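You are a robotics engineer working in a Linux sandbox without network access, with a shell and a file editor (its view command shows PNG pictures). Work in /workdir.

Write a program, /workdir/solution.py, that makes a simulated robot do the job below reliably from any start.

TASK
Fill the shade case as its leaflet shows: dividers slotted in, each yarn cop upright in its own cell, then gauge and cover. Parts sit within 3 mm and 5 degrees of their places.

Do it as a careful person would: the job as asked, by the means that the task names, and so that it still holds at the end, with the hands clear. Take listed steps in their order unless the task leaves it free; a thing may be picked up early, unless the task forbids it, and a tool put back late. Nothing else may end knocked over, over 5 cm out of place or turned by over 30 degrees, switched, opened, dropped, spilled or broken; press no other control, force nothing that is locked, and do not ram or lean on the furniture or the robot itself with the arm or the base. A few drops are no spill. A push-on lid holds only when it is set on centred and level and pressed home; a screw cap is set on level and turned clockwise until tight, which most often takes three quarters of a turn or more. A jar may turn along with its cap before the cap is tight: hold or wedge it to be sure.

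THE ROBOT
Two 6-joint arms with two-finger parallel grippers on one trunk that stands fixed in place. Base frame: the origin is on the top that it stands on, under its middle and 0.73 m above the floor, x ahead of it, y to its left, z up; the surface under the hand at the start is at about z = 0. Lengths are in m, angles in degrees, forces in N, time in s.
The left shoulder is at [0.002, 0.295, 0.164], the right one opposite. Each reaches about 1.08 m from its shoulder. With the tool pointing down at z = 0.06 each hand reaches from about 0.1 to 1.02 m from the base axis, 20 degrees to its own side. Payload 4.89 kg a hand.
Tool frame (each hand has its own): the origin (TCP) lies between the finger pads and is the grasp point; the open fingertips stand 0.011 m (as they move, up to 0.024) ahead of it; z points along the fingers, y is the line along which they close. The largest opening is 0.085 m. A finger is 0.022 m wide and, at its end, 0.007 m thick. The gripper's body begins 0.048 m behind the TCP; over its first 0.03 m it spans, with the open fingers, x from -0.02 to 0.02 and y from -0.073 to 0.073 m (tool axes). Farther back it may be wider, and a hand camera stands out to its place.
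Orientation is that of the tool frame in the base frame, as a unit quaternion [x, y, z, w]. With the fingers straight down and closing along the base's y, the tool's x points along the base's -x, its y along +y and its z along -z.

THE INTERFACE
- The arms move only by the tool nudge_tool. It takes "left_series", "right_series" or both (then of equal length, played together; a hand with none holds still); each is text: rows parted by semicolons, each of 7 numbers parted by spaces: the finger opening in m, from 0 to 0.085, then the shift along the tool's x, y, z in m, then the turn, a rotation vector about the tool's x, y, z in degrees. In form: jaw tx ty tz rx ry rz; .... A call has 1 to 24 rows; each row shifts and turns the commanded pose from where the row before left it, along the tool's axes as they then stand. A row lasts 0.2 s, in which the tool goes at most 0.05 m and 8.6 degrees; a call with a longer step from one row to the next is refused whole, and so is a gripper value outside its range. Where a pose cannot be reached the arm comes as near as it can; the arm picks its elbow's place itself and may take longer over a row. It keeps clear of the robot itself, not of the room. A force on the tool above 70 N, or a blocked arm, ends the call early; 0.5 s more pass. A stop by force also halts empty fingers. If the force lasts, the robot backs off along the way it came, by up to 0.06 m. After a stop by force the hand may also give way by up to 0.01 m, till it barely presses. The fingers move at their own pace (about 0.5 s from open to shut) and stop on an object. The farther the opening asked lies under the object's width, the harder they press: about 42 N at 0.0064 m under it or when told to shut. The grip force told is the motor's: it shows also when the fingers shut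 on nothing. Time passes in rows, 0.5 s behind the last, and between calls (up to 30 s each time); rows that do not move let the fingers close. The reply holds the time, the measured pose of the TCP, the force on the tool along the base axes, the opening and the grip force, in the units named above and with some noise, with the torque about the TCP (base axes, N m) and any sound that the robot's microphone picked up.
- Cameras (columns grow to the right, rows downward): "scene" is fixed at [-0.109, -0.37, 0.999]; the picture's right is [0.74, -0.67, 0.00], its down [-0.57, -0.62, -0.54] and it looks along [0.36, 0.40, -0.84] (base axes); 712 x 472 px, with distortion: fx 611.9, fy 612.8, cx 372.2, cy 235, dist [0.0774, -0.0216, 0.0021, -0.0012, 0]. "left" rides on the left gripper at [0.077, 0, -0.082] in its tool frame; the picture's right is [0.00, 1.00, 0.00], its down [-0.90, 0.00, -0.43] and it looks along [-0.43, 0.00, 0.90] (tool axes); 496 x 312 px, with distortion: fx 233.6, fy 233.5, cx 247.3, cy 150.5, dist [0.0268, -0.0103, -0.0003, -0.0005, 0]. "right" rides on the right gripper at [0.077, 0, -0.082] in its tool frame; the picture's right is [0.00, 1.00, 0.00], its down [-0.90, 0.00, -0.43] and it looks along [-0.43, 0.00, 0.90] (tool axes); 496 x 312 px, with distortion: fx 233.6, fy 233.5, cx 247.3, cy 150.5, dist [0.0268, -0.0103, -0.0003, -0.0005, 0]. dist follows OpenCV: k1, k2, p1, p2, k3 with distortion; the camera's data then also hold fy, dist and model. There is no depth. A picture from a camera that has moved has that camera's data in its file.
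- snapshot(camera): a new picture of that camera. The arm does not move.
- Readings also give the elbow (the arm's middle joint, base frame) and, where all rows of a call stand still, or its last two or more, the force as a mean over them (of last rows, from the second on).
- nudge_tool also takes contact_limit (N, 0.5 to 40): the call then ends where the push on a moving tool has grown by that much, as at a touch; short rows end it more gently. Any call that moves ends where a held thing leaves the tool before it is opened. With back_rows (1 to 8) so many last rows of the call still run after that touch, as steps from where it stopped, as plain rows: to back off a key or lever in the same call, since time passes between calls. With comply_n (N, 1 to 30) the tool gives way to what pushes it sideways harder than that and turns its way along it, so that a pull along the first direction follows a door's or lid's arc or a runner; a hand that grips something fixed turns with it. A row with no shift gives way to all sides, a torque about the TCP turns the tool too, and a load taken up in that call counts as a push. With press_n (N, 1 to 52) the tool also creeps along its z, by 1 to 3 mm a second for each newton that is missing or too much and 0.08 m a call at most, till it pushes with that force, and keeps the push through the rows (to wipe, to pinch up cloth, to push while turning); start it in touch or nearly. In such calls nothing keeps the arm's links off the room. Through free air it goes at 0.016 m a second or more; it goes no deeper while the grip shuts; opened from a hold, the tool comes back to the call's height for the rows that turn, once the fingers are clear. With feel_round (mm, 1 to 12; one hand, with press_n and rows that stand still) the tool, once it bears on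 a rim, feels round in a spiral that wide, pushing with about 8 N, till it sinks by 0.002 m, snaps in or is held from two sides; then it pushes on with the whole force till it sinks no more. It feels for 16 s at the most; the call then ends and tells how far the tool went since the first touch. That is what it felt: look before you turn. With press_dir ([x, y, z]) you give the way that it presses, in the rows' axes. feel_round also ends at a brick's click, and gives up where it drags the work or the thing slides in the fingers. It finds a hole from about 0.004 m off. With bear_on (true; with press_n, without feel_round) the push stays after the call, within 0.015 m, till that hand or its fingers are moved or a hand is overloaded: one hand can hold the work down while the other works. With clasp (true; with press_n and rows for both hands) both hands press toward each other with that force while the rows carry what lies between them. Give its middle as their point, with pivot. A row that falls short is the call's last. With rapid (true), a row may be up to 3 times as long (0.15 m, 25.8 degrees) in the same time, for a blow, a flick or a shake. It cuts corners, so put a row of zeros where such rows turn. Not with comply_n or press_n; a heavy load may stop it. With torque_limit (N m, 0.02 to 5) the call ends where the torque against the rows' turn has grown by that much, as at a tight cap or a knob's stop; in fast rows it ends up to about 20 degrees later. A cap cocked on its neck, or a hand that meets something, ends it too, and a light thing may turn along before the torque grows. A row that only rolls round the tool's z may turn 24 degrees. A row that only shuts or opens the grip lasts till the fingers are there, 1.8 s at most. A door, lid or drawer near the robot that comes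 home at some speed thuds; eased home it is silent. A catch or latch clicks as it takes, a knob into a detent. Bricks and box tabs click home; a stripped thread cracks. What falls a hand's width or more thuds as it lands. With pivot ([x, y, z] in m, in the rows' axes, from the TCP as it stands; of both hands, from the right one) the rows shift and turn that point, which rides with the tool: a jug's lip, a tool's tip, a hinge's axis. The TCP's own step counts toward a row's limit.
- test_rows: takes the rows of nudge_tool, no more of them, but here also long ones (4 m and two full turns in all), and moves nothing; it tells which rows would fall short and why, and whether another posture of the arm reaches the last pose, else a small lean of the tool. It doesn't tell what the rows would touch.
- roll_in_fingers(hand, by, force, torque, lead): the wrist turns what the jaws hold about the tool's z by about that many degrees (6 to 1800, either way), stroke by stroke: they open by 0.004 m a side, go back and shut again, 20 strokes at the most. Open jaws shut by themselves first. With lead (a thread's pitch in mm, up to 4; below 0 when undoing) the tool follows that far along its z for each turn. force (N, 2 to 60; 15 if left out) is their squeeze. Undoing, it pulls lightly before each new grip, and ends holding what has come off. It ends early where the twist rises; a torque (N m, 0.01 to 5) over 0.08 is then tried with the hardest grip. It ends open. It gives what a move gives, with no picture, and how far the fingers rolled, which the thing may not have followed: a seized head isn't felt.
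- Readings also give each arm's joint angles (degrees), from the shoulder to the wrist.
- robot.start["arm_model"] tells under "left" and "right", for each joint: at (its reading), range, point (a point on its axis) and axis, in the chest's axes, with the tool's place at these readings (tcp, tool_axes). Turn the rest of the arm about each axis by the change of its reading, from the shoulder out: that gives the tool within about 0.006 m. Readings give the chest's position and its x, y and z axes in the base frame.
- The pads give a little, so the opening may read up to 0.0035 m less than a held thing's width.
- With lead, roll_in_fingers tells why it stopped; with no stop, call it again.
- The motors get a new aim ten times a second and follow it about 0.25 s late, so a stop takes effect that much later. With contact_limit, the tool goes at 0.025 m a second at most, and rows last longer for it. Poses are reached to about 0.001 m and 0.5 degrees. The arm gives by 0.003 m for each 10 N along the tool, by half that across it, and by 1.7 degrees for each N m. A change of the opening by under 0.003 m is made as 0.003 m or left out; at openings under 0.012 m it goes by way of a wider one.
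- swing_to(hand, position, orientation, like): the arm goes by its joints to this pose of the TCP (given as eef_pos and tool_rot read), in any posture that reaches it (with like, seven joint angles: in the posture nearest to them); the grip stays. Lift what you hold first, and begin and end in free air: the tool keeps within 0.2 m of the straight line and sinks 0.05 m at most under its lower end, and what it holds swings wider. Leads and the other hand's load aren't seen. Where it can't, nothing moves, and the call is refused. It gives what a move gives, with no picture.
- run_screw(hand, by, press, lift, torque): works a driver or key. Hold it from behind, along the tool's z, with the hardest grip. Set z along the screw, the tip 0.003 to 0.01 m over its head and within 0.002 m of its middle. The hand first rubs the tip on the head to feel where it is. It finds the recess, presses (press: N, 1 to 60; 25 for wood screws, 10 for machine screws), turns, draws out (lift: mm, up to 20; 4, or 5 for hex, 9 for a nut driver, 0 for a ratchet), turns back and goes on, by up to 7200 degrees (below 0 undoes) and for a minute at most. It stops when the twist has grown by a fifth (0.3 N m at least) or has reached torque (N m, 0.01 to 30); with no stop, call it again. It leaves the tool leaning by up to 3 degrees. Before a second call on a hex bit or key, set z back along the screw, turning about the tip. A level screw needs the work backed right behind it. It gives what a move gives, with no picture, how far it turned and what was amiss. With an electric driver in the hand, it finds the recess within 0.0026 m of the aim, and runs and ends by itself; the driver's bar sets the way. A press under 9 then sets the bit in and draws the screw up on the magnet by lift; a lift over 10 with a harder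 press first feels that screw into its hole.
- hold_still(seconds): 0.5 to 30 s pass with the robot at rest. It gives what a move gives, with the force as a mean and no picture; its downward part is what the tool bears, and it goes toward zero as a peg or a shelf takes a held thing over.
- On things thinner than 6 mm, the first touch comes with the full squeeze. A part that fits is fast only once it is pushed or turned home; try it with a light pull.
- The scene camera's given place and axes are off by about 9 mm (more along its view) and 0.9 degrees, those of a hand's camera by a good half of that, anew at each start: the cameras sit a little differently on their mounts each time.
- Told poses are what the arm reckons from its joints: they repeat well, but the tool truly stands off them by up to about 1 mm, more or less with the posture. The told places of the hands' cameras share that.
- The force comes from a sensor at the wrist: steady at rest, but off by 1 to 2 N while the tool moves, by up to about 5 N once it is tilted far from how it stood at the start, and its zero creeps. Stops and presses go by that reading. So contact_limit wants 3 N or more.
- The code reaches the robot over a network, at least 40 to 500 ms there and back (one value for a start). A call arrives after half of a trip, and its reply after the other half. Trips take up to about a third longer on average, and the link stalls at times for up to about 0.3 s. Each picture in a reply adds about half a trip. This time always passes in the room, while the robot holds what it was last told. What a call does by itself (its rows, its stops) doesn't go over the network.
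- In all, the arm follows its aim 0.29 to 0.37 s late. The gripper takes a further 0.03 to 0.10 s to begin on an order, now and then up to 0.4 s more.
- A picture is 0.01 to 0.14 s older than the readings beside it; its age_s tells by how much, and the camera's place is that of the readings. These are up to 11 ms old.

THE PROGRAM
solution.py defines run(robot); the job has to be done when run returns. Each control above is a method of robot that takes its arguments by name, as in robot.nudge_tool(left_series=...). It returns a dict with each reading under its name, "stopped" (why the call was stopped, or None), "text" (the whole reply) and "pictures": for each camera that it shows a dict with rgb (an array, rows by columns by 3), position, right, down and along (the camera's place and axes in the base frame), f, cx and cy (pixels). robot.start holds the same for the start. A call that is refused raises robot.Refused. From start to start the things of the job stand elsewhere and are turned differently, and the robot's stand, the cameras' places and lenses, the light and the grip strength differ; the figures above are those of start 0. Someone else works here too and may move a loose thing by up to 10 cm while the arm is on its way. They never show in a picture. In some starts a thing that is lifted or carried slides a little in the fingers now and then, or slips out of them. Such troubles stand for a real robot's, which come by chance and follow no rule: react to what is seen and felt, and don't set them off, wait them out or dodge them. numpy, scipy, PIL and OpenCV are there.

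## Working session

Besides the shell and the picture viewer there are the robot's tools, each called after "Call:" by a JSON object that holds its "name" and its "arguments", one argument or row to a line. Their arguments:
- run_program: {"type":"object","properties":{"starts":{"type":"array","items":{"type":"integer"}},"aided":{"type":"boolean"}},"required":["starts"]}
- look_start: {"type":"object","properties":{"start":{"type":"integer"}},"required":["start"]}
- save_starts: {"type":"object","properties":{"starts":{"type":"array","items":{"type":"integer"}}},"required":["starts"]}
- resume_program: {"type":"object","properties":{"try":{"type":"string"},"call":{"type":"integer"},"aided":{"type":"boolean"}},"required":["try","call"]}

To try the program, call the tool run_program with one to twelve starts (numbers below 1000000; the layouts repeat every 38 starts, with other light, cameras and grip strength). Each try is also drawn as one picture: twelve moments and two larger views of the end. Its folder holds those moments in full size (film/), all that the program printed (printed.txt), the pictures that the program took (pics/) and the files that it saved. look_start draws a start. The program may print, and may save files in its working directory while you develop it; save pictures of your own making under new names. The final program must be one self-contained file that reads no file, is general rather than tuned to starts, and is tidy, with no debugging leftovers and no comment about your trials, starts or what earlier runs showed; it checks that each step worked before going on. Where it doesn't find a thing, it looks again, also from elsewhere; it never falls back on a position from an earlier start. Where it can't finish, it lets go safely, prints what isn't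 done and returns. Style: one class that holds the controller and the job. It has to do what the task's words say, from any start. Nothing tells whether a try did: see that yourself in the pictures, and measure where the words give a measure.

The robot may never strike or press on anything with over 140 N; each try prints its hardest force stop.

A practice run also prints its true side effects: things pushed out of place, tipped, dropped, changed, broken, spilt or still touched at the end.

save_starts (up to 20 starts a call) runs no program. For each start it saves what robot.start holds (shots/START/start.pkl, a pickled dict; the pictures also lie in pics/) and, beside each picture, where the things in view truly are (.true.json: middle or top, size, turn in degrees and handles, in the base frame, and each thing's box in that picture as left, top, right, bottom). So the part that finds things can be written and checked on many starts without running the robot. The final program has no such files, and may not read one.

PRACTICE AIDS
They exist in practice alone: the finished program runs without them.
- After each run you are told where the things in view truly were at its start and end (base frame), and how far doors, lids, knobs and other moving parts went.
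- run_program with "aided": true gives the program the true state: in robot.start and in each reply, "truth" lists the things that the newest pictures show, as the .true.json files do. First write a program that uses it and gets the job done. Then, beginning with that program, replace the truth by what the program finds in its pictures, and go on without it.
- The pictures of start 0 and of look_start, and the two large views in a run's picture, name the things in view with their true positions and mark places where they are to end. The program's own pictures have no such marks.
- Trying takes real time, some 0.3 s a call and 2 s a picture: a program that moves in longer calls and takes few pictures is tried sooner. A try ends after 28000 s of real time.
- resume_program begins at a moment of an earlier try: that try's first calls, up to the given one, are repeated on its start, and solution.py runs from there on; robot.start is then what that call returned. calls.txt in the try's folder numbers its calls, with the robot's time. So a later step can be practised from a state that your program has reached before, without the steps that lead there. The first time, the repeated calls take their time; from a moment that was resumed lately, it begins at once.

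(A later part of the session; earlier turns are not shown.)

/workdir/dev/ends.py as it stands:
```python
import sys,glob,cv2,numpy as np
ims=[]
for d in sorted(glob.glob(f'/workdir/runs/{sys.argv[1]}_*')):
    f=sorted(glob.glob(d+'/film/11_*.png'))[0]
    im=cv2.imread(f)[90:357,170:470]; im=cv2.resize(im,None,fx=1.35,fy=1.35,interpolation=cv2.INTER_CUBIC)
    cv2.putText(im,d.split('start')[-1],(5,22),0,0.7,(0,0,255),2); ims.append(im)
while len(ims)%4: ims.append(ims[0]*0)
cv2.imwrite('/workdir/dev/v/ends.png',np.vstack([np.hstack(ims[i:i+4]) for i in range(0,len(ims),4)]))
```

Call:
{"name": "run_program", "arguments": {
  "starts": [200,201,202,203,204,205,206,207,208,209,210,211]
}}

```text
start 200: the program ran to its end; ended at 1445 s after 762 calls; force stops 0; side effects: none; picture: runs/043_start200/film.png
truly, at the start (base frame, m): long divider middle [0.225, 0.32, 0.026], turned -90.0 degrees; long divider middle [0.275, 0.32, 0.026], turned -90.0 degrees; short divider middle [0.42, -0.12, 0.026], turned 0.0 degrees; short divider middle [0.42, -0.16, 0.026], turned 0.0 degrees; short divider middle [0.42, -0.2, 0.026], turned 0.0 degrees; red yarn cop middle [0.507, -0.366, 0.044], turned -41.0 degrees; pink yarn cop middle [0.443, -0.361, 0.044], turned -120.0 degrees; orange yarn cop middle [0.251, -0.333, 0.044], turned 78.0 degrees; yellow yarn cop middle [0.315, -0.331, 0.044], turned -150.0 degrees; green yarn cop middle [0.248, -0.448, 0.018], turned -4.0 degrees; teal yarn cop middle [0.482, -0.243, 0.044], turned 33.0 degrees; blue yarn cop middle [0.125, -0.227, 0.018], turned 95.0 degrees; purple yarn cop middle [0.418, -0.265, 0.044], turned -47.0 degrees; white yarn cop middle [0.549, -0.221, 0.044], turned -96.0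 degrees; grey yarn cop middle [0.517, 0.094, 0.044], turned -107.0 degrees; brown yarn cop middle [0.186, -0.147, 0.044], turned 40.0 degrees
truly, at the end (base frame, m): long divider middle [0.329, 0.039, 0.032], turned -90.0 degrees; long divider middle [0.379, 0.039, 0.032], turned -90.0 degrees; short divider middle [0.354, 0.089, 0.032], turned 0.0 degrees; short divider middle [0.354, 0.039, 0.032], turned 0.0 degrees; short divider middle [0.354, -0.01, 0.032], turned 0.0 degrees; red yarn cop middle [0.405, 0.114, 0.052], turned -40.0 degrees; pink yarn cop middle [0.405, 0.065, 0.052], turned -44.0 degrees; orange yarn cop middle [0.404, 0.015, 0.052], turned -17.0 degrees; yellow yarn cop middle [0.405, -0.035, 0.052], turned -99.0 degrees; green yarn cop middle [0.355, 0.115, 0.052], turned 176.0 degrees; teal yarn cop middle [0.355, 0.065, 0.052], turned 127.0 degrees; blue yarn cop middle [0.355, 0.015, 0.052], turned 78.0 degrees; purple yarn cop middle [0.355, -0.035, 0.052], turned 12.0 degrees; white yarn cop middle [0.305, 0.115, 0.052], turned -83.0 degrees; grey yarn cop middle [0.305, 0.064, 0.052], turned -76.0 degrees; brown yarn cop middle [0.306, 0.014, 0.052], turned 102.0 degrees
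Lost hold of the green cop.
Lost hold of the green cop.
The case is filled and covered.

start 201: the program ran to its end; ended at 1770 s after 821 calls; force stops 0; side effects: none; picture: runs/043_start201/film.png
truly, at the start (base frame, m): long divider middle [0.225, 0.27, 0.026], turned -90.0 degrees; long divider middle [0.275, 0.27, 0.026], turned -90.0 degrees; short divider middle [0.42, -0.17, 0.026], turned 0.0 degrees; short divider middle [0.42, -0.21, 0.026], turned 0.0 degrees; short divider middle [0.42, -0.25, 0.026], turned 0.0 degrees; red yarn cop middle [0.402, -0.498, 0.018], turned 178.0 degrees; pink yarn cop middle [0.292, -0.257, 0.044], turned 75.0 degrees; orange yarn cop middle [0.497, -0.392, 0.044], turned 41.0 degrees; yellow yarn cop middle [0.217, -0.246, 0.044], turned 19.0 degrees; green yarn cop middle [0.228, -0.496, 0.018], turned 179.0 degrees; teal yarn cop middle [0.133, -0.066, 0.018], turned -91.0 degrees; blue yarn cop middle [0.519, -0.285, 0.044], turned 3.0 degrees; purple yarn cop middle [0.323, -0.346, 0.044], turned 145.0 degrees; white yarn cop middle [0.514, -0.113, 0.044], turned -99.0 degrees; grey yarn cop middle [0.124, -0.177, 0.018], turned -94.0 degrees; brown yarn cop middle [0.209, -0.384, 0.044], turned -36.0 degrees
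truly, at the end (base frame, m): long divider middle [0.329, -0.01, 0.032], turned -90.0 degrees; long divider middle [0.379, -0.01, 0.032], turned -90.0 degrees; short divider middle [0.354, 0.04, 0.032], turned 0.0 degrees; short divider middle [0.354, -0.06, 0.032], turned 0.0 degrees; short divider middle [0.355, -0.01, 0.032], turned 0.0 degrees; red yarn cop middle [0.404, 0.065, 0.052], turned -118.0 degrees; pink yarn cop middle [0.404, 0.014, 0.052], turned 146.0 degrees; orange yarn cop middle [0.405, -0.036, 0.052], turned 90.0 degrees; yellow yarn cop middle [0.405, -0.085, 0.052], turned 10.0 degrees; green yarn cop middle [0.354, 0.064, 0.052], turned -49.0 degrees; teal yarn cop middle [0.354, 0.014, 0.052], turned 131.0 degrees; blue yarn cop middle [0.355, -0.035, 0.052], turned 63.0 degrees; purple yarn cop middle [0.353, -0.085, 0.052], turned -138.0 degrees; white yarn cop middle [0.304, 0.066, 0.052], turned -131.0 degrees; grey yarn cop middle [0.305, 0.016, 0.052], turned 109.0 degrees; brown yarn cop middle [0.305, -0.034, 0.052], turned 97.0 degrees
The case is filled and covered.

start 202: the program ran to its end; ended at 1349 s after 715 calls; force stops 0; side effects: none; picture: runs/043_start202/film.png
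truly, at the start (base frame, m): long divider middle [0.225, 0.32, 0.026], turned -90.0 degrees; long divider middle [0.275, 0.32, 0.026], turned -90.0 degrees; short divider middle [0.42, -0.12, 0.026], turned 0.0 degrees; short divider middle [0.42, -0.16, 0.026], turned 0.0 degrees; short divider middle [0.42, -0.2, 0.026], turned 0.0 degrees; red yarn cop middle [0.535, -0.237, 0.044], turned -168.0 degrees; pink yarn cop middle [0.23, -0.135, 0.044], turned -90.0 degrees; orange yarn cop middle [0.488, -0.022, 0.044], turned -122.0 degrees; yellow yarn cop middle [0.304, -0.139, 0.044], turned 150.0 degrees; green yarn cop middle [0.519, -0.346, 0.044], turned -73.0 degrees; teal yarn cop middle [0.424, -0.277, 0.044], turned 26.0 degrees; blue yarn cop middle [0.21, -0.276, 0.044], turned -93.0 degrees; purple yarn cop middle [0.298, -0.271, 0.044], turned -90.0 degrees; white yarn cop middle [0.216, -0.449, 0.018], turned -176.0 degrees; grey yarn cop middle [0.422, -0.449, 0.018], turned -1.0 degrees; brown yarn cop middle [0.366, -0.389, 0.044], turned 170.0 degrees
truly, at the end (base frame, m): long divider middle [0.33, 0.039, 0.032], turned -90.0 degrees; long divider middle [0.38, 0.04, 0.032], turned -90.0 degrees; short divider middle [0.355, -0.01, 0.032], turned 0.0 degrees; short divider middle [0.354, 0.04, 0.032], turned 0.0 degrees; short divider middle [0.354, 0.089, 0.032], turned 0.0 degrees; red yarn cop middle [0.404, 0.115, 0.052], turned -168.0 degrees; pink yarn cop middle [0.404, 0.064, 0.052], turned -46.0 degrees; orange yarn cop middle [0.405, 0.015, 0.052], turned -104.0 degrees; yellow yarn cop middle [0.404, -0.035, 0.052], turned 170.0 degrees; green yarn cop middle [0.355, 0.116, 0.052], turned -48.0 degrees; teal yarn cop middle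 [0.354, 0.064, 0.052], turned 70.0 degrees; blue yarn cop middle [0.355, 0.015, 0.052], turned 57.0 degrees; purple yarn cop middle [0.354, -0.036, 0.052], turned -35.0 degrees; white yarn cop middle [0.305, 0.115, 0.052], turned 15.0 degrees; grey yarn cop middle [0.305, 0.066, 0.052], turned 153.0 degrees; brown yarn cop middle [0.304, 0.014, 0.052], turned -107.0 degrees
The case is filled and covered.

start 203: the program ran to its end; ended at 1840 s after 954 calls; force stops 0; side effects: none; picture: runs/043_start203/film.png
truly, at the start (base frame, m): long divider middle [0.175, 0.22, 0.026], turned -90.0 degrees; long divider middle [0.225, 0.22, 0.026], turned -90.0 degrees; short divider middle [0.37, -0.22, 0.026], turned 0.0 degrees; short divider middle [0.37, -0.26, 0.026], turned 0.0 degrees; short divider middle [0.37, -0.3, 0.026], turned 0.0 degrees; red yarn cop middle [0.265, -0.536, 0.018], turned 0.0 degrees; pink yarn cop middle [0.14, 0.035, 0.044], turned 171.0 degrees; orange yarn cop middle [0.464, -0.547, 0.018], turned 3.0 degrees; yellow yarn cop middle [0.463, -0.397, 0.044], turned 136.0 degrees; green yarn cop middle [0.239, -0.413, 0.044], turned -159.0 degrees; teal yarn cop middle [0.252, -0.289, 0.044], turned -32.0 degrees; purple yarn cop middle [0.072, -0.118, 0.018], turned -85.0 degrees; white yarn cop middle [0.404, -0.412, 0.044], turned 87.0 degrees; grey yarn cop middle [0.156, -0.029, 0.044], turned 104.0 degrees; black yarn cop middle [0.07, -0.247, 0.018], turned -91.0 degrees; brass wraps gauge middle [0.28, 0.24, 0.032], turned -90.0 degrees
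truly, at the end (base frame, m): long divider middle [0.28, -0.06, 0.032], turned -90.0 degrees; long divider middle [0.33, -0.06, 0.032], turned -90.0 degrees; short divider middle [0.305, -0.01, 0.032], turned 0.0 degrees; short divider middle [0.305, -0.06, 0.032], turned 0.0 degrees; short divider middle [0.305, -0.11, 0.032], turned 0.0 degrees; red yarn cop middle [0.356, 0.016, 0.052], turned -81.0 degrees; pink yarn cop middle [0.355, -0.035, 0.052], turned 149.0 degrees; orange yarn cop middle [0.356, -0.084, 0.052], turned -34.0 degrees; yellow yarn cop middle [0.355, -0.135, 0.052], turned -167.0 degrees; green yarn cop middle [0.306, 0.015, 0.052], turned 27.0 degrees; teal yarn cop middle [0.306, -0.035, 0.052], turned -31.0 degrees; blue yarn cop middle [0.304, -0.084, 0.052], turned -110.0 degrees; purple yarn cop middle [0.304, -0.135, 0.052], turned -162.0 degrees; white yarn cop middle [0.256, 0.015, 0.052], turned -177.0 degrees; grey yarn cop middle [0.255, -0.035, 0.052], turned 117.0 degrees; brown yarn cop middle [0.255, -0.085, 0.052], turned -122.0 degrees
Lost hold of the left short divider.
Lost hold of the middle short divider.
Lost hold of the red cop.
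Lost hold of the orange cop.
The case is filled and covered.

start 204: the program ran to its end; ended at 1736 s after 768 calls; force stops 0; side effects: none; picture: runs/043_start204/film.png
truly, at the start (base frame, m): long divider middle [0.225, 0.32, 0.026], turned -90.0 degrees; long divider middle [0.275, 0.32, 0.026], turned -90.0 degrees; short divider middle [0.42, -0.12, 0.026], turned 0.0 degrees; short divider middle [0.42, -0.16, 0.026], turned 0.0 degrees; short divider middle [0.42, -0.2, 0.026], turned 0.0 degrees; red yarn cop middle [0.41, -0.242, 0.044], turned 94.0 degrees; orange yarn cop middle [0.301, -0.144, 0.044], turned -31.0 degrees; yellow yarn cop middle [0.469, -0.28, 0.044], turned -11.0 degrees; green yarn cop middle [0.235, -0.369, 0.044], turned -150.0 degrees; teal yarn cop middle [0.502, -0.441, 0.018], turned 178.0 degrees; blue yarn cop middle [0.248, -0.216, 0.044], turned 82.0 degrees; purple yarn cop middle [0.368, -0.447, 0.018], turned 1.0 degrees; white yarn cop middle [0.485, -0.046, 0.044], turned -78.0 degrees; grey yarn cop middle [0.188, -0.072, 0.044], turned -123.0 degrees; brown yarn cop middle [0.301, -0.448, 0.018], turned -177.0 degrees; black yarn cop middle [0.353, -0.31, 0.044], turned 85.0 degrees
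truly, at the end (base frame, m): long divider middle [0.331, 0.039, 0.032], turned -90.0 degrees; long divider middle [0.381, 0.039, 0.032], turned -90.0 degrees; short divider middle [0.355, 0.089, 0.032], turned 0.0 degrees; short divider middle [0.356, -0.01, 0.032], turned 0.0 degrees; short divider middle [0.356, 0.039, 0.032], turned 0.0 degrees; red yarn cop middle [0.406, 0.115, 0.052], turned 115.0 degrees; pink yarn cop middle [0.405, 0.065, 0.052], turned 49.0 degrees; orange yarn cop middle [0.405, 0.015, 0.052], turned -46.0 degrees; yellow yarn cop middle [0.405, -0.035, 0.052], turned 47.0 degrees; green yarn cop middle [0.356, 0.115, 0.052], turned 14.0 degrees; teal yarn cop middle [0.356, 0.065, 0.052], turned -13.0 degrees; blue yarn cop middle [0.356, 0.015, 0.052], turned 103.0 degrees; purple yarn cop middle [0.356, -0.035, 0.052], turned 102.0 degrees; white yarn cop middle [0.305, 0.115, 0.052], turned -46.0 degrees; grey yarn cop middle [0.305, 0.065, 0.052], turned -93.0 degrees; brown yarn cop middle [0.305, 0.015, 0.052], turned -4.0 degrees
The case is filled and covered.

start 205: the program ran to its end; ended at 1408 s after 702 calls; force stops 0; side effects: none; picture: runs/043_start205/film.png
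truly, at the start (base frame, m): long divider middle [0.225, 0.37, 0.026], turned -90.0 degrees; long divider middle [0.275, 0.37, 0.026], turned -90.0 degrees; short divider middle [0.42, -0.07, 0.026], turned 0.0 degrees; short divider middle [0.42, -0.11, 0.026], turned 0.0 degrees; short divider middle [0.42, -0.15, 0.026], turned 0.0 degrees; red yarn cop middle [0.266, -0.234, 0.044], turned -60.0 degrees; pink yarn cop middle [0.215, 0.012, 0.044], turned 174.0 degrees; orange yarn cop middle [0.211, 0.15, 0.044], turned -53.0 degrees; yellow yarn cop middle [0.495, -0.018, 0.044], turned -78.0 degrees; green yarn cop middle [0.125, -0.121, 0.018], turned 93.0 degrees; teal yarn cop middle [0.126, -0.226, 0.018], turned -92.0 degrees; blue yarn cop middle [0.484, -0.219, 0.044], turned 2.0 degrees; purple yarn cop middle [0.501, -0.308, 0.044], turned 137.0 degrees; white yarn cop middle [0.13, -0.176, 0.018], turned 90.0 degrees; grey yarn cop middle [0.262, -0.125, 0.044], turned 34.0 degrees; brown yarn cop middle [0.352, -0.337, 0.044], turned 22.0 degrees
truly, at the end (base frame, m): long divider middle [0.329, 0.09, 0.032], turned -90.0 degrees; long divider middle [0.379, 0.09, 0.032], turned -90.0 degrees; short divider middle [0.354, 0.09, 0.032], turned 0.0 degrees; short divider middle [0.354, 0.04, 0.032], turned 0.0 degrees; short divider middle [0.354, 0.139, 0.032], turned 0.0 degrees; red yarn cop middle [0.404, 0.165, 0.052], turned -100.0 degrees; pink yarn cop middle [0.405, 0.114, 0.052], turned -168.0 degrees; orange yarn cop middle [0.405, 0.064, 0.052], turned -70.0 degrees; yellow yarn cop middle [0.405, 0.014, 0.052], turned -59.0 degrees; green yarn cop middle [0.354, 0.165, 0.052], turned -54.0 degrees; teal yarn cop middle [0.354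, 0.113, 0.052], turned 21.0 degrees; blue yarn cop middle [0.354, 0.064, 0.052], turned 9.0 degrees; purple yarn cop middle [0.354, 0.014, 0.052], turned -174.0 degrees; white yarn cop middle [0.304, 0.164, 0.052], turned -15.0 degrees; grey yarn cop middle [0.305, 0.115, 0.052], turned 139.0 degrees; brown yarn cop middle [0.305, 0.064, 0.052], turned 47.0 degrees
The case is filled and covered.

start 206: the program ran to its end; ended at 1762 s after 814 calls; force stops 0; side effects: none; picture: runs/043_start206/film.png
truly, at the start (base frame, m): long divider middle [0.225, 0.37, 0.026], turned -90.0 degrees; long divider middle [0.275, 0.37, 0.026], turned -90.0 degrees; short divider middle [0.42, -0.07, 0.026], turned 0.0 degrees; short divider middle [0.42, -0.11, 0.026], turned 0.0 degrees; short divider middle [0.42, -0.15, 0.026], turned 0.0 degrees; red yarn cop middle [0.302, -0.312, 0.044], turned 81.0 degrees; pink yarn cop middle [0.123, -0.184, 0.018], turned -91.0 degrees; orange yarn cop middle [0.376, -0.233, 0.044], turned 60.0 degrees; yellow yarn cop middle [0.498, -0.229, 0.044], turned 123.0 degrees; green yarn cop middle [0.227, -0.271, 0.044], turned -102.0 degrees; teal yarn cop middle [0.485, 0.003, 0.044], turned -95.0 degrees; purple yarn cop middle [0.232, -0.187, 0.044], turned -139.0 degrees; white yarn cop middle [0.217, -0.337, 0.044], turned 59.0 degrees; grey yarn cop middle [0.536, 0.076, 0.044], turned -83.0 degrees; brown yarn cop middle [0.518, -0.297, 0.044], turned 115.0 degrees; brass wraps gauge middle [0.33, 0.39, 0.032], turned -90.0 degrees
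truly, at the end (base frame, m): long divider middle [0.329, 0.09, 0.032], turned -90.0 degrees; long divider middle [0.379, 0.09, 0.032], turned -90.0 degrees; short divider middle [0.354, 0.14, 0.032], turned 0.0 degrees; short divider middle [0.354, 0.09, 0.032], turned 0.0 degrees; short divider middle [0.354, 0.04, 0.032], turned 0.0 degrees; red yarn cop middle [0.404, 0.166, 0.052], turned 176.0 degrees; pink yarn cop middle [0.404, 0.115, 0.052], turned 86.0 degrees; orange yarn cop middle [0.404, 0.066, 0.052], turned 82.0 degrees; yellow yarn cop middle [0.405, 0.015, 0.052], turned -177.0 degrees; green yarn cop middle [0.354, 0.166, 0.052], turned -158.0 degrees; teal yarn cop middle [0.354, 0.116, 0.052], turned -96.0 degrees; blue yarn cop middle [0.356, 0.065, 0.052], turned 63.0 degrees; purple yarn cop middle [0.354, 0.016, 0.052], turned -110.0 degrees; white yarn cop middle [0.305, 0.166, 0.052], turned 150.0 degrees; grey yarn cop middle [0.305, 0.116, 0.052], turned -23.0 degrees; brown yarn cop middle [0.305, 0.065, 0.052], turned 132.0 degrees
The case is filled and covered.

start 207: the program ran to its end; ended at 1614 s after 771 calls; force stops 0; side effects: none; picture: runs/043_start207/film.png
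truly, at the start (base frame, m): long divider middle [0.225, 0.32, 0.026], turned -90.0 degrees; long divider middle [0.275, 0.32, 0.026], turned -90.0 degrees; short divider middle [0.42, -0.12, 0.026], turned 0.0 degrees; short divider middle [0.42, -0.16, 0.026], turned 0.0 degrees; short divider middle [0.42, -0.2, 0.026], turned 0.0 degrees; red yarn cop middle [0.377, -0.438, 0.018], turned -179.0 degrees; pink yarn cop middle [0.189, -0.076, 0.044], turned -72.0 degrees; orange yarn cop middle [0.476, -0.345, 0.044], turned 59.0 degrees; yellow yarn cop middle [0.473, -0.245, 0.044], turned -155.0 degrees; green yarn cop middle [0.304, -0.438, 0.018], turned 179.0 degrees; teal yarn cop middle [0.528, -0.093, 0.044], turned 172.0 degrees; blue yarn cop middle [0.213, -0.442, 0.018], turned 179.0 degrees; purple yarn cop middle [0.508, -0.029, 0.044], turned -38.0 degrees; white yarn cop middle [0.358, -0.306, 0.044], turned 13.0 degrees; grey yarn cop middle [0.137, 0.043, 0.018], turned -91.0 degrees; brown yarn cop middle [0.532, -0.155, 0.044], turned 120.0 degrees
truly, at the end (base frame, m): long divider middle [0.329, 0.04, 0.032], turned -90.0 degrees; long divider middle [0.379, 0.04, 0.032], turned -90.0 degrees; short divider middle [0.354, -0.01, 0.032], turned 0.0 degrees; short divider middle [0.354, 0.04, 0.032], turned 0.0 degrees; short divider middle [0.354, 0.091, 0.032], turned 0.0 degrees; red yarn cop middle [0.405, 0.116, 0.052], turned -129.0 degrees; pink yarn cop middle [0.404, 0.065, 0.052], turned -30.0 degrees; orange yarn cop middle [0.405, 0.016, 0.052], turned 157.0 degrees; yellow yarn cop middle [0.404, -0.035, 0.052], turned -73.0 degrees; green yarn cop middle [0.354, 0.116, 0.052], turned -79.0 degrees; teal yarn cop middle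 [0.353, 0.066, 0.052], turned -161.0 degrees; blue yarn cop middle [0.355, 0.016, 0.052], turned 101.0 degrees; purple yarn cop middle [0.355, -0.035, 0.052], turned -34.0 degrees; white yarn cop middle [0.304, 0.115, 0.052], turned 105.0 degrees; grey yarn cop middle [0.305, 0.067, 0.052], turned 109.0 degrees; brown yarn cop middle [0.304, 0.015, 0.052], turned -176.0 degrees
The case is filled and covered.

start 208: the program ran to its end; ended at 1699 s after 797 calls; force stops 0; side effects: none; picture: runs/043_start208/film.png
truly, at the start (base frame, m): long divider middle [0.225, 0.32, 0.026], turned -90.0 degrees; long divider middle [0.275, 0.32, 0.026], turned -90.0 degrees; short divider middle [0.42, -0.12, 0.026], turned 0.0 degrees; short divider middle [0.42, -0.16, 0.026], turned 0.0 degrees; short divider middle [0.42, -0.2, 0.026], turned 0.0 degrees; red yarn cop middle [0.512, -0.265, 0.044], turned -133.0 degrees; orange yarn cop middle [0.302, -0.336, 0.044], turned 95.0 degrees; yellow yarn cop middle [0.392, -0.298, 0.044], turned 57.0 degrees; green yarn cop middle [0.286, -0.125, 0.044], turned -160.0 degrees; teal yarn cop middle [0.47, -0.449, 0.018], turned 3.0 degrees; blue yarn cop middle [0.229, -0.248, 0.044], turned 151.0 degrees; purple yarn cop middle [0.297, -0.195, 0.044], turned 113.0 degrees; white yarn cop middle [0.404, -0.446, 0.018], turned -3.0 degrees; grey yarn cop middle [0.198, 0.076, 0.044], turned -136.0 degrees; brown yarn cop middle [0.502, -0.33, 0.044], turned 144.0 degrees; black yarn cop middle [0.285, -0.447, 0.018], turned 178.0 degrees
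truly, at the end (base frame, m): long divider middle [0.329, 0.04, 0.032], turned -90.0 degrees; long divider middle [0.379, 0.04, 0.032], turned -90.0 degrees; short divider middle [0.354, 0.04, 0.032], turned 0.0 degrees; short divider middle [0.354, 0.09, 0.032], turned 0.0 degrees; short divider middle [0.354, -0.01, 0.032], turned 0.0 degrees; red yarn cop middle [0.404, 0.116, 0.052], turned -70.0 degrees; pink yarn cop middle [0.404, 0.064, 0.052], turned -87.0 degrees; orange yarn cop middle [0.405, 0.015, 0.052], turned 143.0 degrees; yellow yarn cop middle [0.404, -0.036, 0.052], turned 132.0 degrees; green yarn cop middle [0.353, 0.115, 0.052], turned -174.0 degrees; teal yarn cop middle [0.355, 0.065, 0.052], turned -167.0 degrees; blue yarn cop middle [0.355, 0.014, 0.052], turned -148.0 degrees; purple yarn cop middle [0.354, -0.036, 0.052], turned 153.0 degrees; white yarn cop middle [0.303, 0.115, 0.052], turned 56.0 degrees; grey yarn cop middle [0.305, 0.065, 0.052], turned -104.0 degrees; brown yarn cop middle [0.304, 0.015, 0.052], turned -149.0 degrees
The case is filled and covered.

start 209: the program ran to its end; ended at 1636 s after 859 calls; force stops 0; side effects: none; picture: runs/043_start209/film.png
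truly, at the start (base frame, m): long divider middle [0.225, 0.22, 0.026], turned -90.0 degrees; long divider middle [0.275, 0.22, 0.026], turned -90.0 degrees; short divider middle [0.42, -0.22, 0.026], turned 0.0 degrees; short divider middle [0.42, -0.26, 0.026], turned 0.0 degrees; short divider middle [0.42, -0.3, 0.026], turned 0.0 degrees; red yarn cop middle [0.359, -0.353, 0.044], turned -90.0 degrees; pink yarn cop middle [0.138, -0.13, 0.018], turned -89.0 degrees; orange yarn cop middle [0.14, -0.067, 0.018], turned -90.0 degrees; yellow yarn cop middle [0.257, -0.354, 0.044], turned -16.0 degrees; green yarn cop middle [0.218, -0.213, 0.044], turned -166.0 degrees; teal yarn cop middle [0.483, -0.138, 0.044], turned -133.0 degrees; blue yarn cop middle [0.355, -0.549, 0.018], turned -176.0 degrees; purple yarn cop middle [0.197, -0.314, 0.044], turned -31.0 degrees; white yarn cop middle [0.487, -0.538, 0.018], turned -180.0 degrees; grey yarn cop middle [0.539, -0.404, 0.044], turned -30.0 degrees; brown yarn cop middle [0.18, -0.551, 0.018], turned -3.0 degrees
truly, at the end (base frame, m): long divider middle [0.329, -0.06, 0.032], turned -90.0 degrees; long divider middle [0.379, -0.06, 0.032], turned -90.0 degrees; short divider middle [0.354, -0.06, 0.032], turned 0.0 degrees; short divider middle [0.354, -0.01, 0.032], turned 0.0 degrees; short divider middle [0.354, -0.11, 0.032], turned 0.0 degrees; red yarn cop middle [0.405, 0.014, 0.052], turned -65.0 degrees; pink yarn cop middle [0.404, -0.035, 0.052], turned -153.0 degrees; orange yarn cop middle [0.405, -0.085, 0.052], turned 171.0 degrees; yellow yarn cop middle [0.405, -0.135, 0.052], turned 63.0 degrees; green yarn cop middle [0.354, 0.015, 0.052], turned -121.0 degrees; teal yarn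 cop middle [0.355, -0.036, 0.052], turned -95.0 degrees; blue yarn cop middle [0.355, -0.085, 0.052], turned -138.0 degrees; purple yarn cop middle [0.354, -0.135, 0.052], turned 10.0 degrees; white yarn cop middle [0.305, 0.016, 0.052], turned -24.0 degrees; grey yarn cop middle [0.304, -0.036, 0.052], turned 56.0 degrees; brown yarn cop middle [0.305, -0.085, 0.052], turned 139.0 degrees
Lost hold of the right short divider.
Lost hold of the purple cop.
The case is filled and covered.

start 210: the program ran to its end; ended at 1207 s after 650 calls; force stops 0; side effects: none; picture: runs/043_start210/film.png
truly, at the start (base frame, m): long divider middle [0.225, 0.27, 0.026], turned -90.0 degrees; long divider middle [0.275, 0.27, 0.026], turned -90.0 degrees; short divider middle [0.42, -0.17, 0.026], turned 0.0 degrees; short divider middle [0.42, -0.21, 0.026], turned 0.0 degrees; short divider middle [0.42, -0.25, 0.026], turned 0.0 degrees; red yarn cop middle [0.264, -0.34, 0.044], turned 72.0 degrees; pink yarn cop middle [0.134, 0.128, 0.018], turned -88.0 degrees; orange yarn cop middle [0.256, -0.218, 0.044], turned 25.0 degrees; yellow yarn cop middle [0.523, -0.084, 0.044], turned -13.0 degrees; green yarn cop middle [0.244, -0.492, 0.018], turned -180.0 degrees; teal yarn cop middle [0.204, -0.378, 0.044], turned 106.0 degrees; blue yarn cop middle [0.187, 0.028, 0.044], turned -124.0 degrees; purple yarn cop middle [0.193, -0.058, 0.044], turned -113.0 degrees; white yarn cop middle [0.497, -0.42, 0.044], turned -4.0 degrees; grey yarn cop middle [0.404, -0.303, 0.044], turned -104.0 degrees; brown yarn cop middle [0.535, -0.322, 0.044], turned 174.0 degrees
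truly, at the end (base frame, m): long divider middle [0.329, -0.011, 0.032], turned -90.0 degrees; long divider middle [0.379, -0.01, 0.032], turned -90.0 degrees; short divider middle [0.354, -0.06, 0.032], turned 0.0 degrees; short divider middle [0.354, -0.01, 0.032], turned 0.0 degrees; short divider middle [0.354, 0.039, 0.032], turned 0.0 degrees; red yarn cop middle [0.405, 0.064, 0.052], turned -27.0 degrees; pink yarn cop middle [0.405, 0.015, 0.052], turned -44.0 degrees; orange yarn cop middle [0.404, -0.035, 0.052], turned 7.0 degrees; yellow yarn cop middle [0.405, -0.085, 0.052], turned 2.0 degrees; green yarn cop middle [0.356, 0.064, 0.052], turned -164.0 degrees; teal yarn cop middle [0.356, 0.015, 0.052], turned -90.0 degrees; blue yarn cop middle [0.355, -0.034, 0.052], turned -135.0 degrees; purple yarn cop middle [0.355, -0.085, 0.052], turned -130.0 degrees; white yarn cop middle [0.304, 0.064, 0.052], turned 130.0 degrees; grey yarn cop middle [0.305, 0.015, 0.052], turned -36.0 degrees; brown yarn cop middle [0.304, -0.035, 0.052], turned 176.0 degrees
The case is filled and covered.

start 211: the program ran to its end; ended at 1474 s after 686 calls; force stops 0; side effects: none; picture: runs/043_start211/film.png
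truly, at the start (base frame, m): long divider middle [0.225, 0.32, 0.026], turned -90.0 degrees; long divider middle [0.275, 0.32, 0.026], turned -90.0 degrees; short divider middle [0.42, -0.12, 0.026], turned 0.0 degrees; short divider middle [0.42, -0.16, 0.026], turned 0.0 degrees; short divider middle [0.42, -0.2, 0.026], turned 0.0 degrees; red yarn cop middle [0.127, -0.224, 0.018], turned 88.0 degrees; pink yarn cop middle [0.219, -0.151, 0.044], turned 92.0 degrees; orange yarn cop middle [0.136, -0.098, 0.018], turned -88.0 degrees; yellow yarn cop middle [0.522, -0.326, 0.044], turned -169.0 degrees; green yarn cop middle [0.205, -0.373, 0.044], turned 163.0 degrees; teal yarn cop middle [0.554, -0.208, 0.044], turned -93.0 degrees; blue yarn cop middle [0.216, -0.298, 0.044], turned -75.0 degrees; purple yarn cop middle [0.419, -0.245, 0.044], turned 119.0 degrees; white yarn cop middle [0.278, -0.165, 0.044], turned 82.0 degrees; grey yarn cop middle [0.519, -0.016, 0.044], turned -143.0 degrees; brown yarn cop middle [0.478, -0.446, 0.018], turned 3.0 degrees
truly, at the end (base frame, m): long divider middle [0.33, 0.039, 0.032], turned -90.0 degrees; long divider middle [0.38, 0.039, 0.032], turned -90.0 degrees; short divider middle [0.355, 0.089, 0.032], turned 0.0 degrees; short divider middle [0.355, 0.04, 0.032], turned 0.0 degrees; short divider middle [0.356, -0.01, 0.032], turned 0.0 degrees; red yarn cop middle [0.405, 0.115, 0.052], turned 37.0 degrees; pink yarn cop middle [0.406, 0.064, 0.052], turned 3.0 degrees; orange yarn cop middle [0.405, 0.014, 0.052], turned -73.0 degrees; yellow yarn cop middle [0.405, -0.035, 0.052], turned -128.0 degrees; green yarn cop middle [0.356, 0.115, 0.052], turned -47.0 degrees; teal yarn cop middle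 [0.355, 0.065, 0.052], turned -90.0 degrees; blue yarn cop middle [0.355, 0.015, 0.052], turned 111.0 degrees; purple yarn cop middle [0.354, -0.036, 0.052], turned 173.0 degrees; white yarn cop middle [0.306, 0.114, 0.052], turned 94.0 degrees; grey yarn cop middle [0.304, 0.064, 0.052], turned -117.0 degrees; brown yarn cop middle [0.307, 0.015, 0.052], turned 84.0 degrees
The case is filled and covered.
```

```bash
cd /workdir/dev; python ends.py 043; ls ../runs/043_start200/pics | tail -8; ls ../runs/043_start200/film; cmp ../solution.py ../runs/043_start200/solution.py && echo same
```

```text
800_right.json
800_right.png
804_left.json
804_left.png
812_left.json
812_left.png
822_right.json
822_right.png
00_0s.png
01_42s.png
02_97s.png
03_153s.png
04_241s.png
05_336s.png
06_517s.png
07_707s.png
08_874s.png
09_1022s.png
10_1264s.png
11_1445s.png
same
```

```bash
cd /workdir; ls; cmp solution.py dev/final_043.py && echo same; wc solution.py; ls runs | tail -15; cat dev/ends.py 2>/dev/null || cat ends.py
```

```text
dev
pics
runs
shots
solution.py
src
start0
same
  2075  14478 116651 solution.py
042_start183
042_start184
042_start185
043_start200
043_start201
043_start202
043_start203
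043_start204
043_start205
043_start206
043_start207
043_start208
043_start209
043_start210
043_start211
import sys,glob,cv2,numpy as np
ims=[]
for d in sorted(glob.glob(f'/workdir/runs/{sys.argv[1]}_*')):
    f=sorted(glob.glob(d+'/film/11_*.png'))[0]
    im=cv2.imread(f)[90:357,170:470]; im=cv2.resize(im,None,fx=1.35,fy=1.35,interpolation=cv2.INTER_CUBIC)
    cv2.putText(im,d.split('start')[-1],(5,22),0,0.7,(0,0,255),2); ims.append(im)
while len(ims)%4: ims.append(ims[0]*0)
cv2.imwrite('/workdir/dev/v/ends.png',np.vstack([np.hstack(ims[i:i+4]) for i in range(0,len(ims),4)]))
```

View /workdir/dev/v/ends.png

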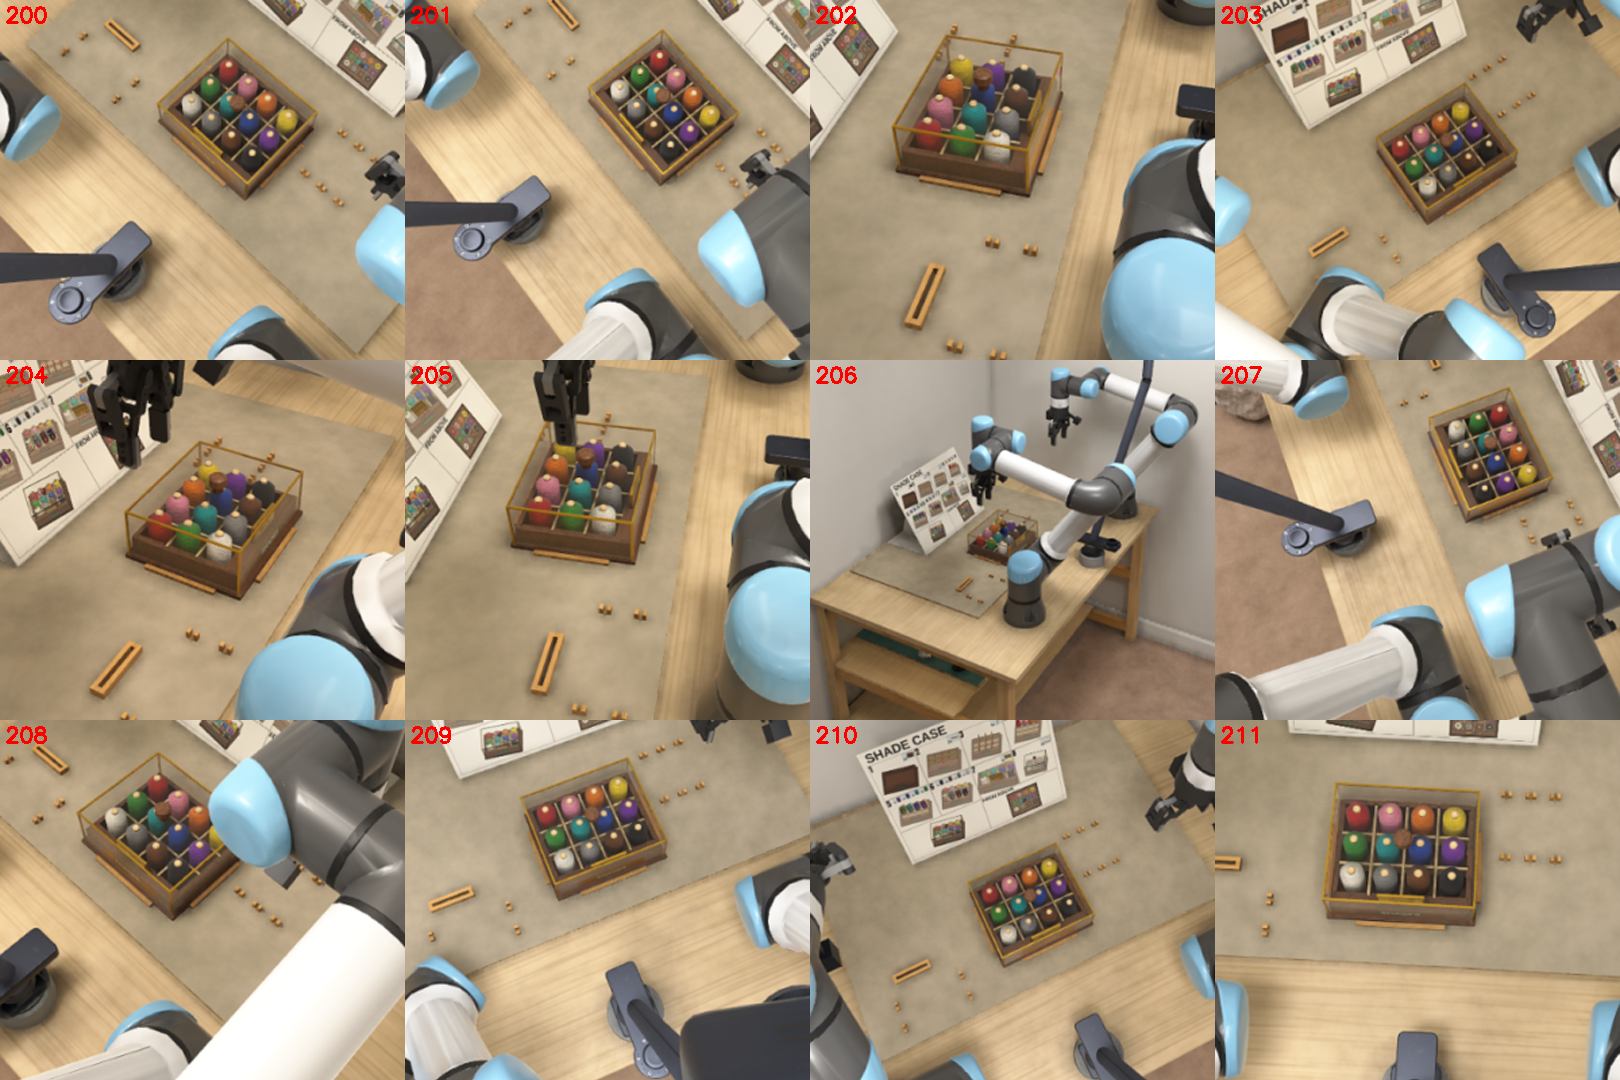

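```bash
cd /workdir; ls runs/043_start206 runs/043_start206/film; ls runs/043_start206/pics | grep png | tail -12; cat runs/043_start206/printed.txt | tail; grep -n "def fit_gauge\|def place_gauge\|def put_gauge\|def put_cover\|def .*gauge\|def .*cover" solution.py; sed -n 1,110p solution.py
```

```text
runs/043_start206:
calls.txt
film
film.png
pics
printed.txt
solution.py

runs/043_start206/film:
00_0s.png
01_65s.png
02_110s.png
03_194s.png
04_306s.png
05_422s.png
06_645s.png
07_839s.png
08_1040s.png
09_1279s.png
10_1498s.png
11_1762s.png
758_right.png
767_right.png
813_right.png
843_right.png
845_right.png
847_right.png
849_right.png
851_right.png
853_right.png
856_left.png
864_left.png
876_right.png
The case is filled and covered.
820:def find_cover(views, area, solids, height=0.0865):
1844:    def seat_cover(self, hand, way):
"""Fills the shade case: long dividers, short dividers, twelve yarn cops, gauge, cover."""
from types import SimpleNamespace as Record

import cv2
import numpy as np
from scipy.ndimage import black_tophat, uniform_filter1d
from scipy.spatial.transform import Rotation

X, Y, Z = np.eye(3)
HANDS = ("right", "left")

# The arm. The left one is the mirror image of the right one.
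ARM_BASE = np.array([0.06, -0.42, 0.164])
UPPER_ARM, FOREARM, ARM_OFFSET, WRIST_LINK, HAND_LENGTH = 0.425, 0.392, 0.134, 0.1, 0.242
JOINT_LOW = np.radians([-165, -90, 12, -60, 25, -170])
JOINT_HIGH = np.radians([165, 105, 158, 265, 144, 170])
JOINT_WEIGHTS = np.array([3, 3, 3, 1.5, 1.5, 1])
RESTS = np.radians([(*joints, 90, 0) for joints in ((0, -35, 115, 80), (-25, -35, 115, 80), (0, -40, 100, 105),
                                                    (-25, -40, 100, 105), (25, -15, 80, 65), (55, 0, 55, 35), (80, 0, 50, 20))])
CAMERA_AT = np.array([0.077, 0.0, -0.0815])
OPEN = 0.085
WRIST_MARGIN, ELBOW_MARGIN, BASE_MARGIN = 0.04, 0.028, 0.008
POST = np.array([[0, 0, 0.02, 0.055], [0, 0, 0.07, 0.055], [0.03, 0, 0.12, 0.035]]
                + [[-0.02 - 0.16 * k, 0, 0.1 + 0.7 * k, 0.03] for k in np.linspace(0, 1, 20)])

# Heights over the table, and the parts' sizes along their own axes (z is up as they are to stand).
MAT, CASE_FLOOR, GAUGE_FLOOR, RIM, CLEAR = 0.009, 0.017, 0.0315, 0.0488, 0.105
SIZE = {"long": (0.201, 0.004, 0.03), "short": (0.151, 0.004, 0.03), "gauge": (0.07, 0.005, 0.046),
        "cop": (0.036, 0.036, 0.069), "cover": (0.222, 0.188, 0.106)}

# The bench in the case's frame (the middle of the cells, on the table): middle, lean about y, size.
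FIXTURES = [((0, 0, -0.5), 0, (3, 3, 1)),                      # table
            ((0.12, 0, 0), 0, (0.58, 0.86, 2 * MAT)),          # mat
            ((0, -1.11, 0), 0, (3, 1, 3)),                     # side wall
            ((0.91, 0, 0), 0, (1, 3, 3)),                      # back wall
            ((0.367, 0, 0.112), 30, (0.16, 0.425, 0.33)),      # leaflet
            ((-0.007, 0, 0), 0, (0.22, 0.27, 2 * CASE_FLOOR)), # the case's plinth, then its walls
            ((0.0773, 0, 0), 0, (0.0085, 0.213, 2 * RIM)), ((-0.0853, 0, 0), 0, (0.0246, 0.213, 2 * RIM)),
            ((-0.008, 0.1023, 0), 0, (0.179, 0.0086, 2 * RIM)), ((-0.008, -0.1023, 0), 0, (0.179, 0.0086, 2 * RIM))]
ROWS, COLUMNS, GAUGE_SLOT = (0.05, 0.0, -0.05), (0.075, 0.025, -0.025, -0.075), -0.0846

# Where the cameras look from: offsets from the case, and spots in the case's frame with an offset from each.
CASE_VIEWS = np.array([(0.1, 0.1, 0.2), (-0.1, 0.12, 0.2), (-0.08, -0.14, 0.18), (0.1, -0.12, 0.2), (0, 0, 0.2)])
CASE_PANS = (0, 18, -18, 18, -22)
BENCH = np.array([-0.33, 0.3, -0.64, 0.6])
BENCH_VIEWS = {"right": [(0.15, -0.02, (-0.1, 0, 0.33)), (0.1, -0.2, (-0.02, 0.12, 0.28)), (0.1, -0.36, (-0.08, 0.02, 0.33)),
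                         (-0.12, -0.42, (0.18, 0.06, 0.3)), (-0.05, -0.25, (0.03, -0.03, 0.32)),
                         (-0.18, -0.2, (0.14, 0.05, 0.31)), (-0.17, 0.03, (0.1, 0, 0.33))],
               "left": [(-0.06, 0.29, (0.17, 0.04, 0.24)), (-0.06, 0.29, (-0.12, -0.1, 0.24)), (0.11, 0.32, (-0.06, 0.06, 0.36)),
                        (0.12, 0.12, (-0.08, 0.06, 0.33))]}

# The leaflet's order, row by row from the back left, with each yarn's tones against the mat (see tones).
YARNS = {"red": (-0.76, 0.96, 0.41), "pink": (-0.11, 0.38, -0.08), "orange": (-0.48, 0.49, 1.0),
         "yellow": (-0.37, 0.06, 1.16), "green": (-0.71, -0.63, 0.23), "teal": (-0.53, -1.06, -0.65),
         "blue": (-0.83, -0.3, -0.87), "purple": (-0.5, 0.45, -0.64), "white": (0.16, -0.04, -0.11),
         "grey": (-0.29, -0.05, -0.14), "brown": (-0.79, 0.28, 0.3), "black": (-1.06, -0.02, -0.13)}
TIP_TONES = (0.2, 0.03, 0.13)
BACKGROUNDS = {"mat": (0, 0, 0), "shade": (-0.4, 0.02, 0.05), "table": (0.12, 0.04, 0.11), "wood": (-0.15, 0.08, 0.3),
               "case": (-0.35, 0.17, 0.1)}


# ---------------------------------------------------------------- geometry

def unit(v):
    return v / np.maximum(np.linalg.norm(v, axis=-1, keepdims=True), 1e-12)


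def dot(a, b):
    return (a * b).sum(-1)


def turn(axis, degrees):
    """Rotation matrices about an axis."""
    vector = np.radians(degrees)[..., None] * axis
    return Rotation.from_rotvec(vector.reshape(-1, 3)).as_matrix().reshape(vector.shape[:-1] + (3, 3))


def frame(position=(0, 0, 0), axes=np.eye(3)):
    """4 x 4 poses from positions and rotation matrices."""
    position = np.asarray(position, float)
    pose = np.zeros(np.broadcast_shapes(position.shape[:-1], axes.shape[:-2]) + (4, 4))
    pose[..., :3, :3], pose[..., :3, 3], pose[..., 3, 3] = axes, position, 1.0
    return pose


def nudged(values):
    """The pose made of a shift (m) and a rotation vector (rad)."""
    return frame(values[:3], Rotation.from_rotvec(values[3:]).as_matrix())


def inverse(pose):
    return np.linalg.inv(pose)


def apply(pose, points):
    return points @ np.swapaxes(pose[..., :3, :3], -1, -2) + pose[..., None, :3, 3]


def difference(a, b):
    """Shift (m) and rotation vector (degrees) from pose a to pose b, in the axes of a."""
    step = inverse(a) @ b
    return step[..., :3, 3], Rotation.from_matrix(step[..., :3, :3]).as_rotvec(degrees=True)


def close(a, b, shift, degrees):
    """Tells whether two poses differ by less than that shift and turn."""
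    return bool(np.less(np.linalg.norm(difference(a, b), axis=1), (shift, degrees)).all())


def between(a, b, shares):
```

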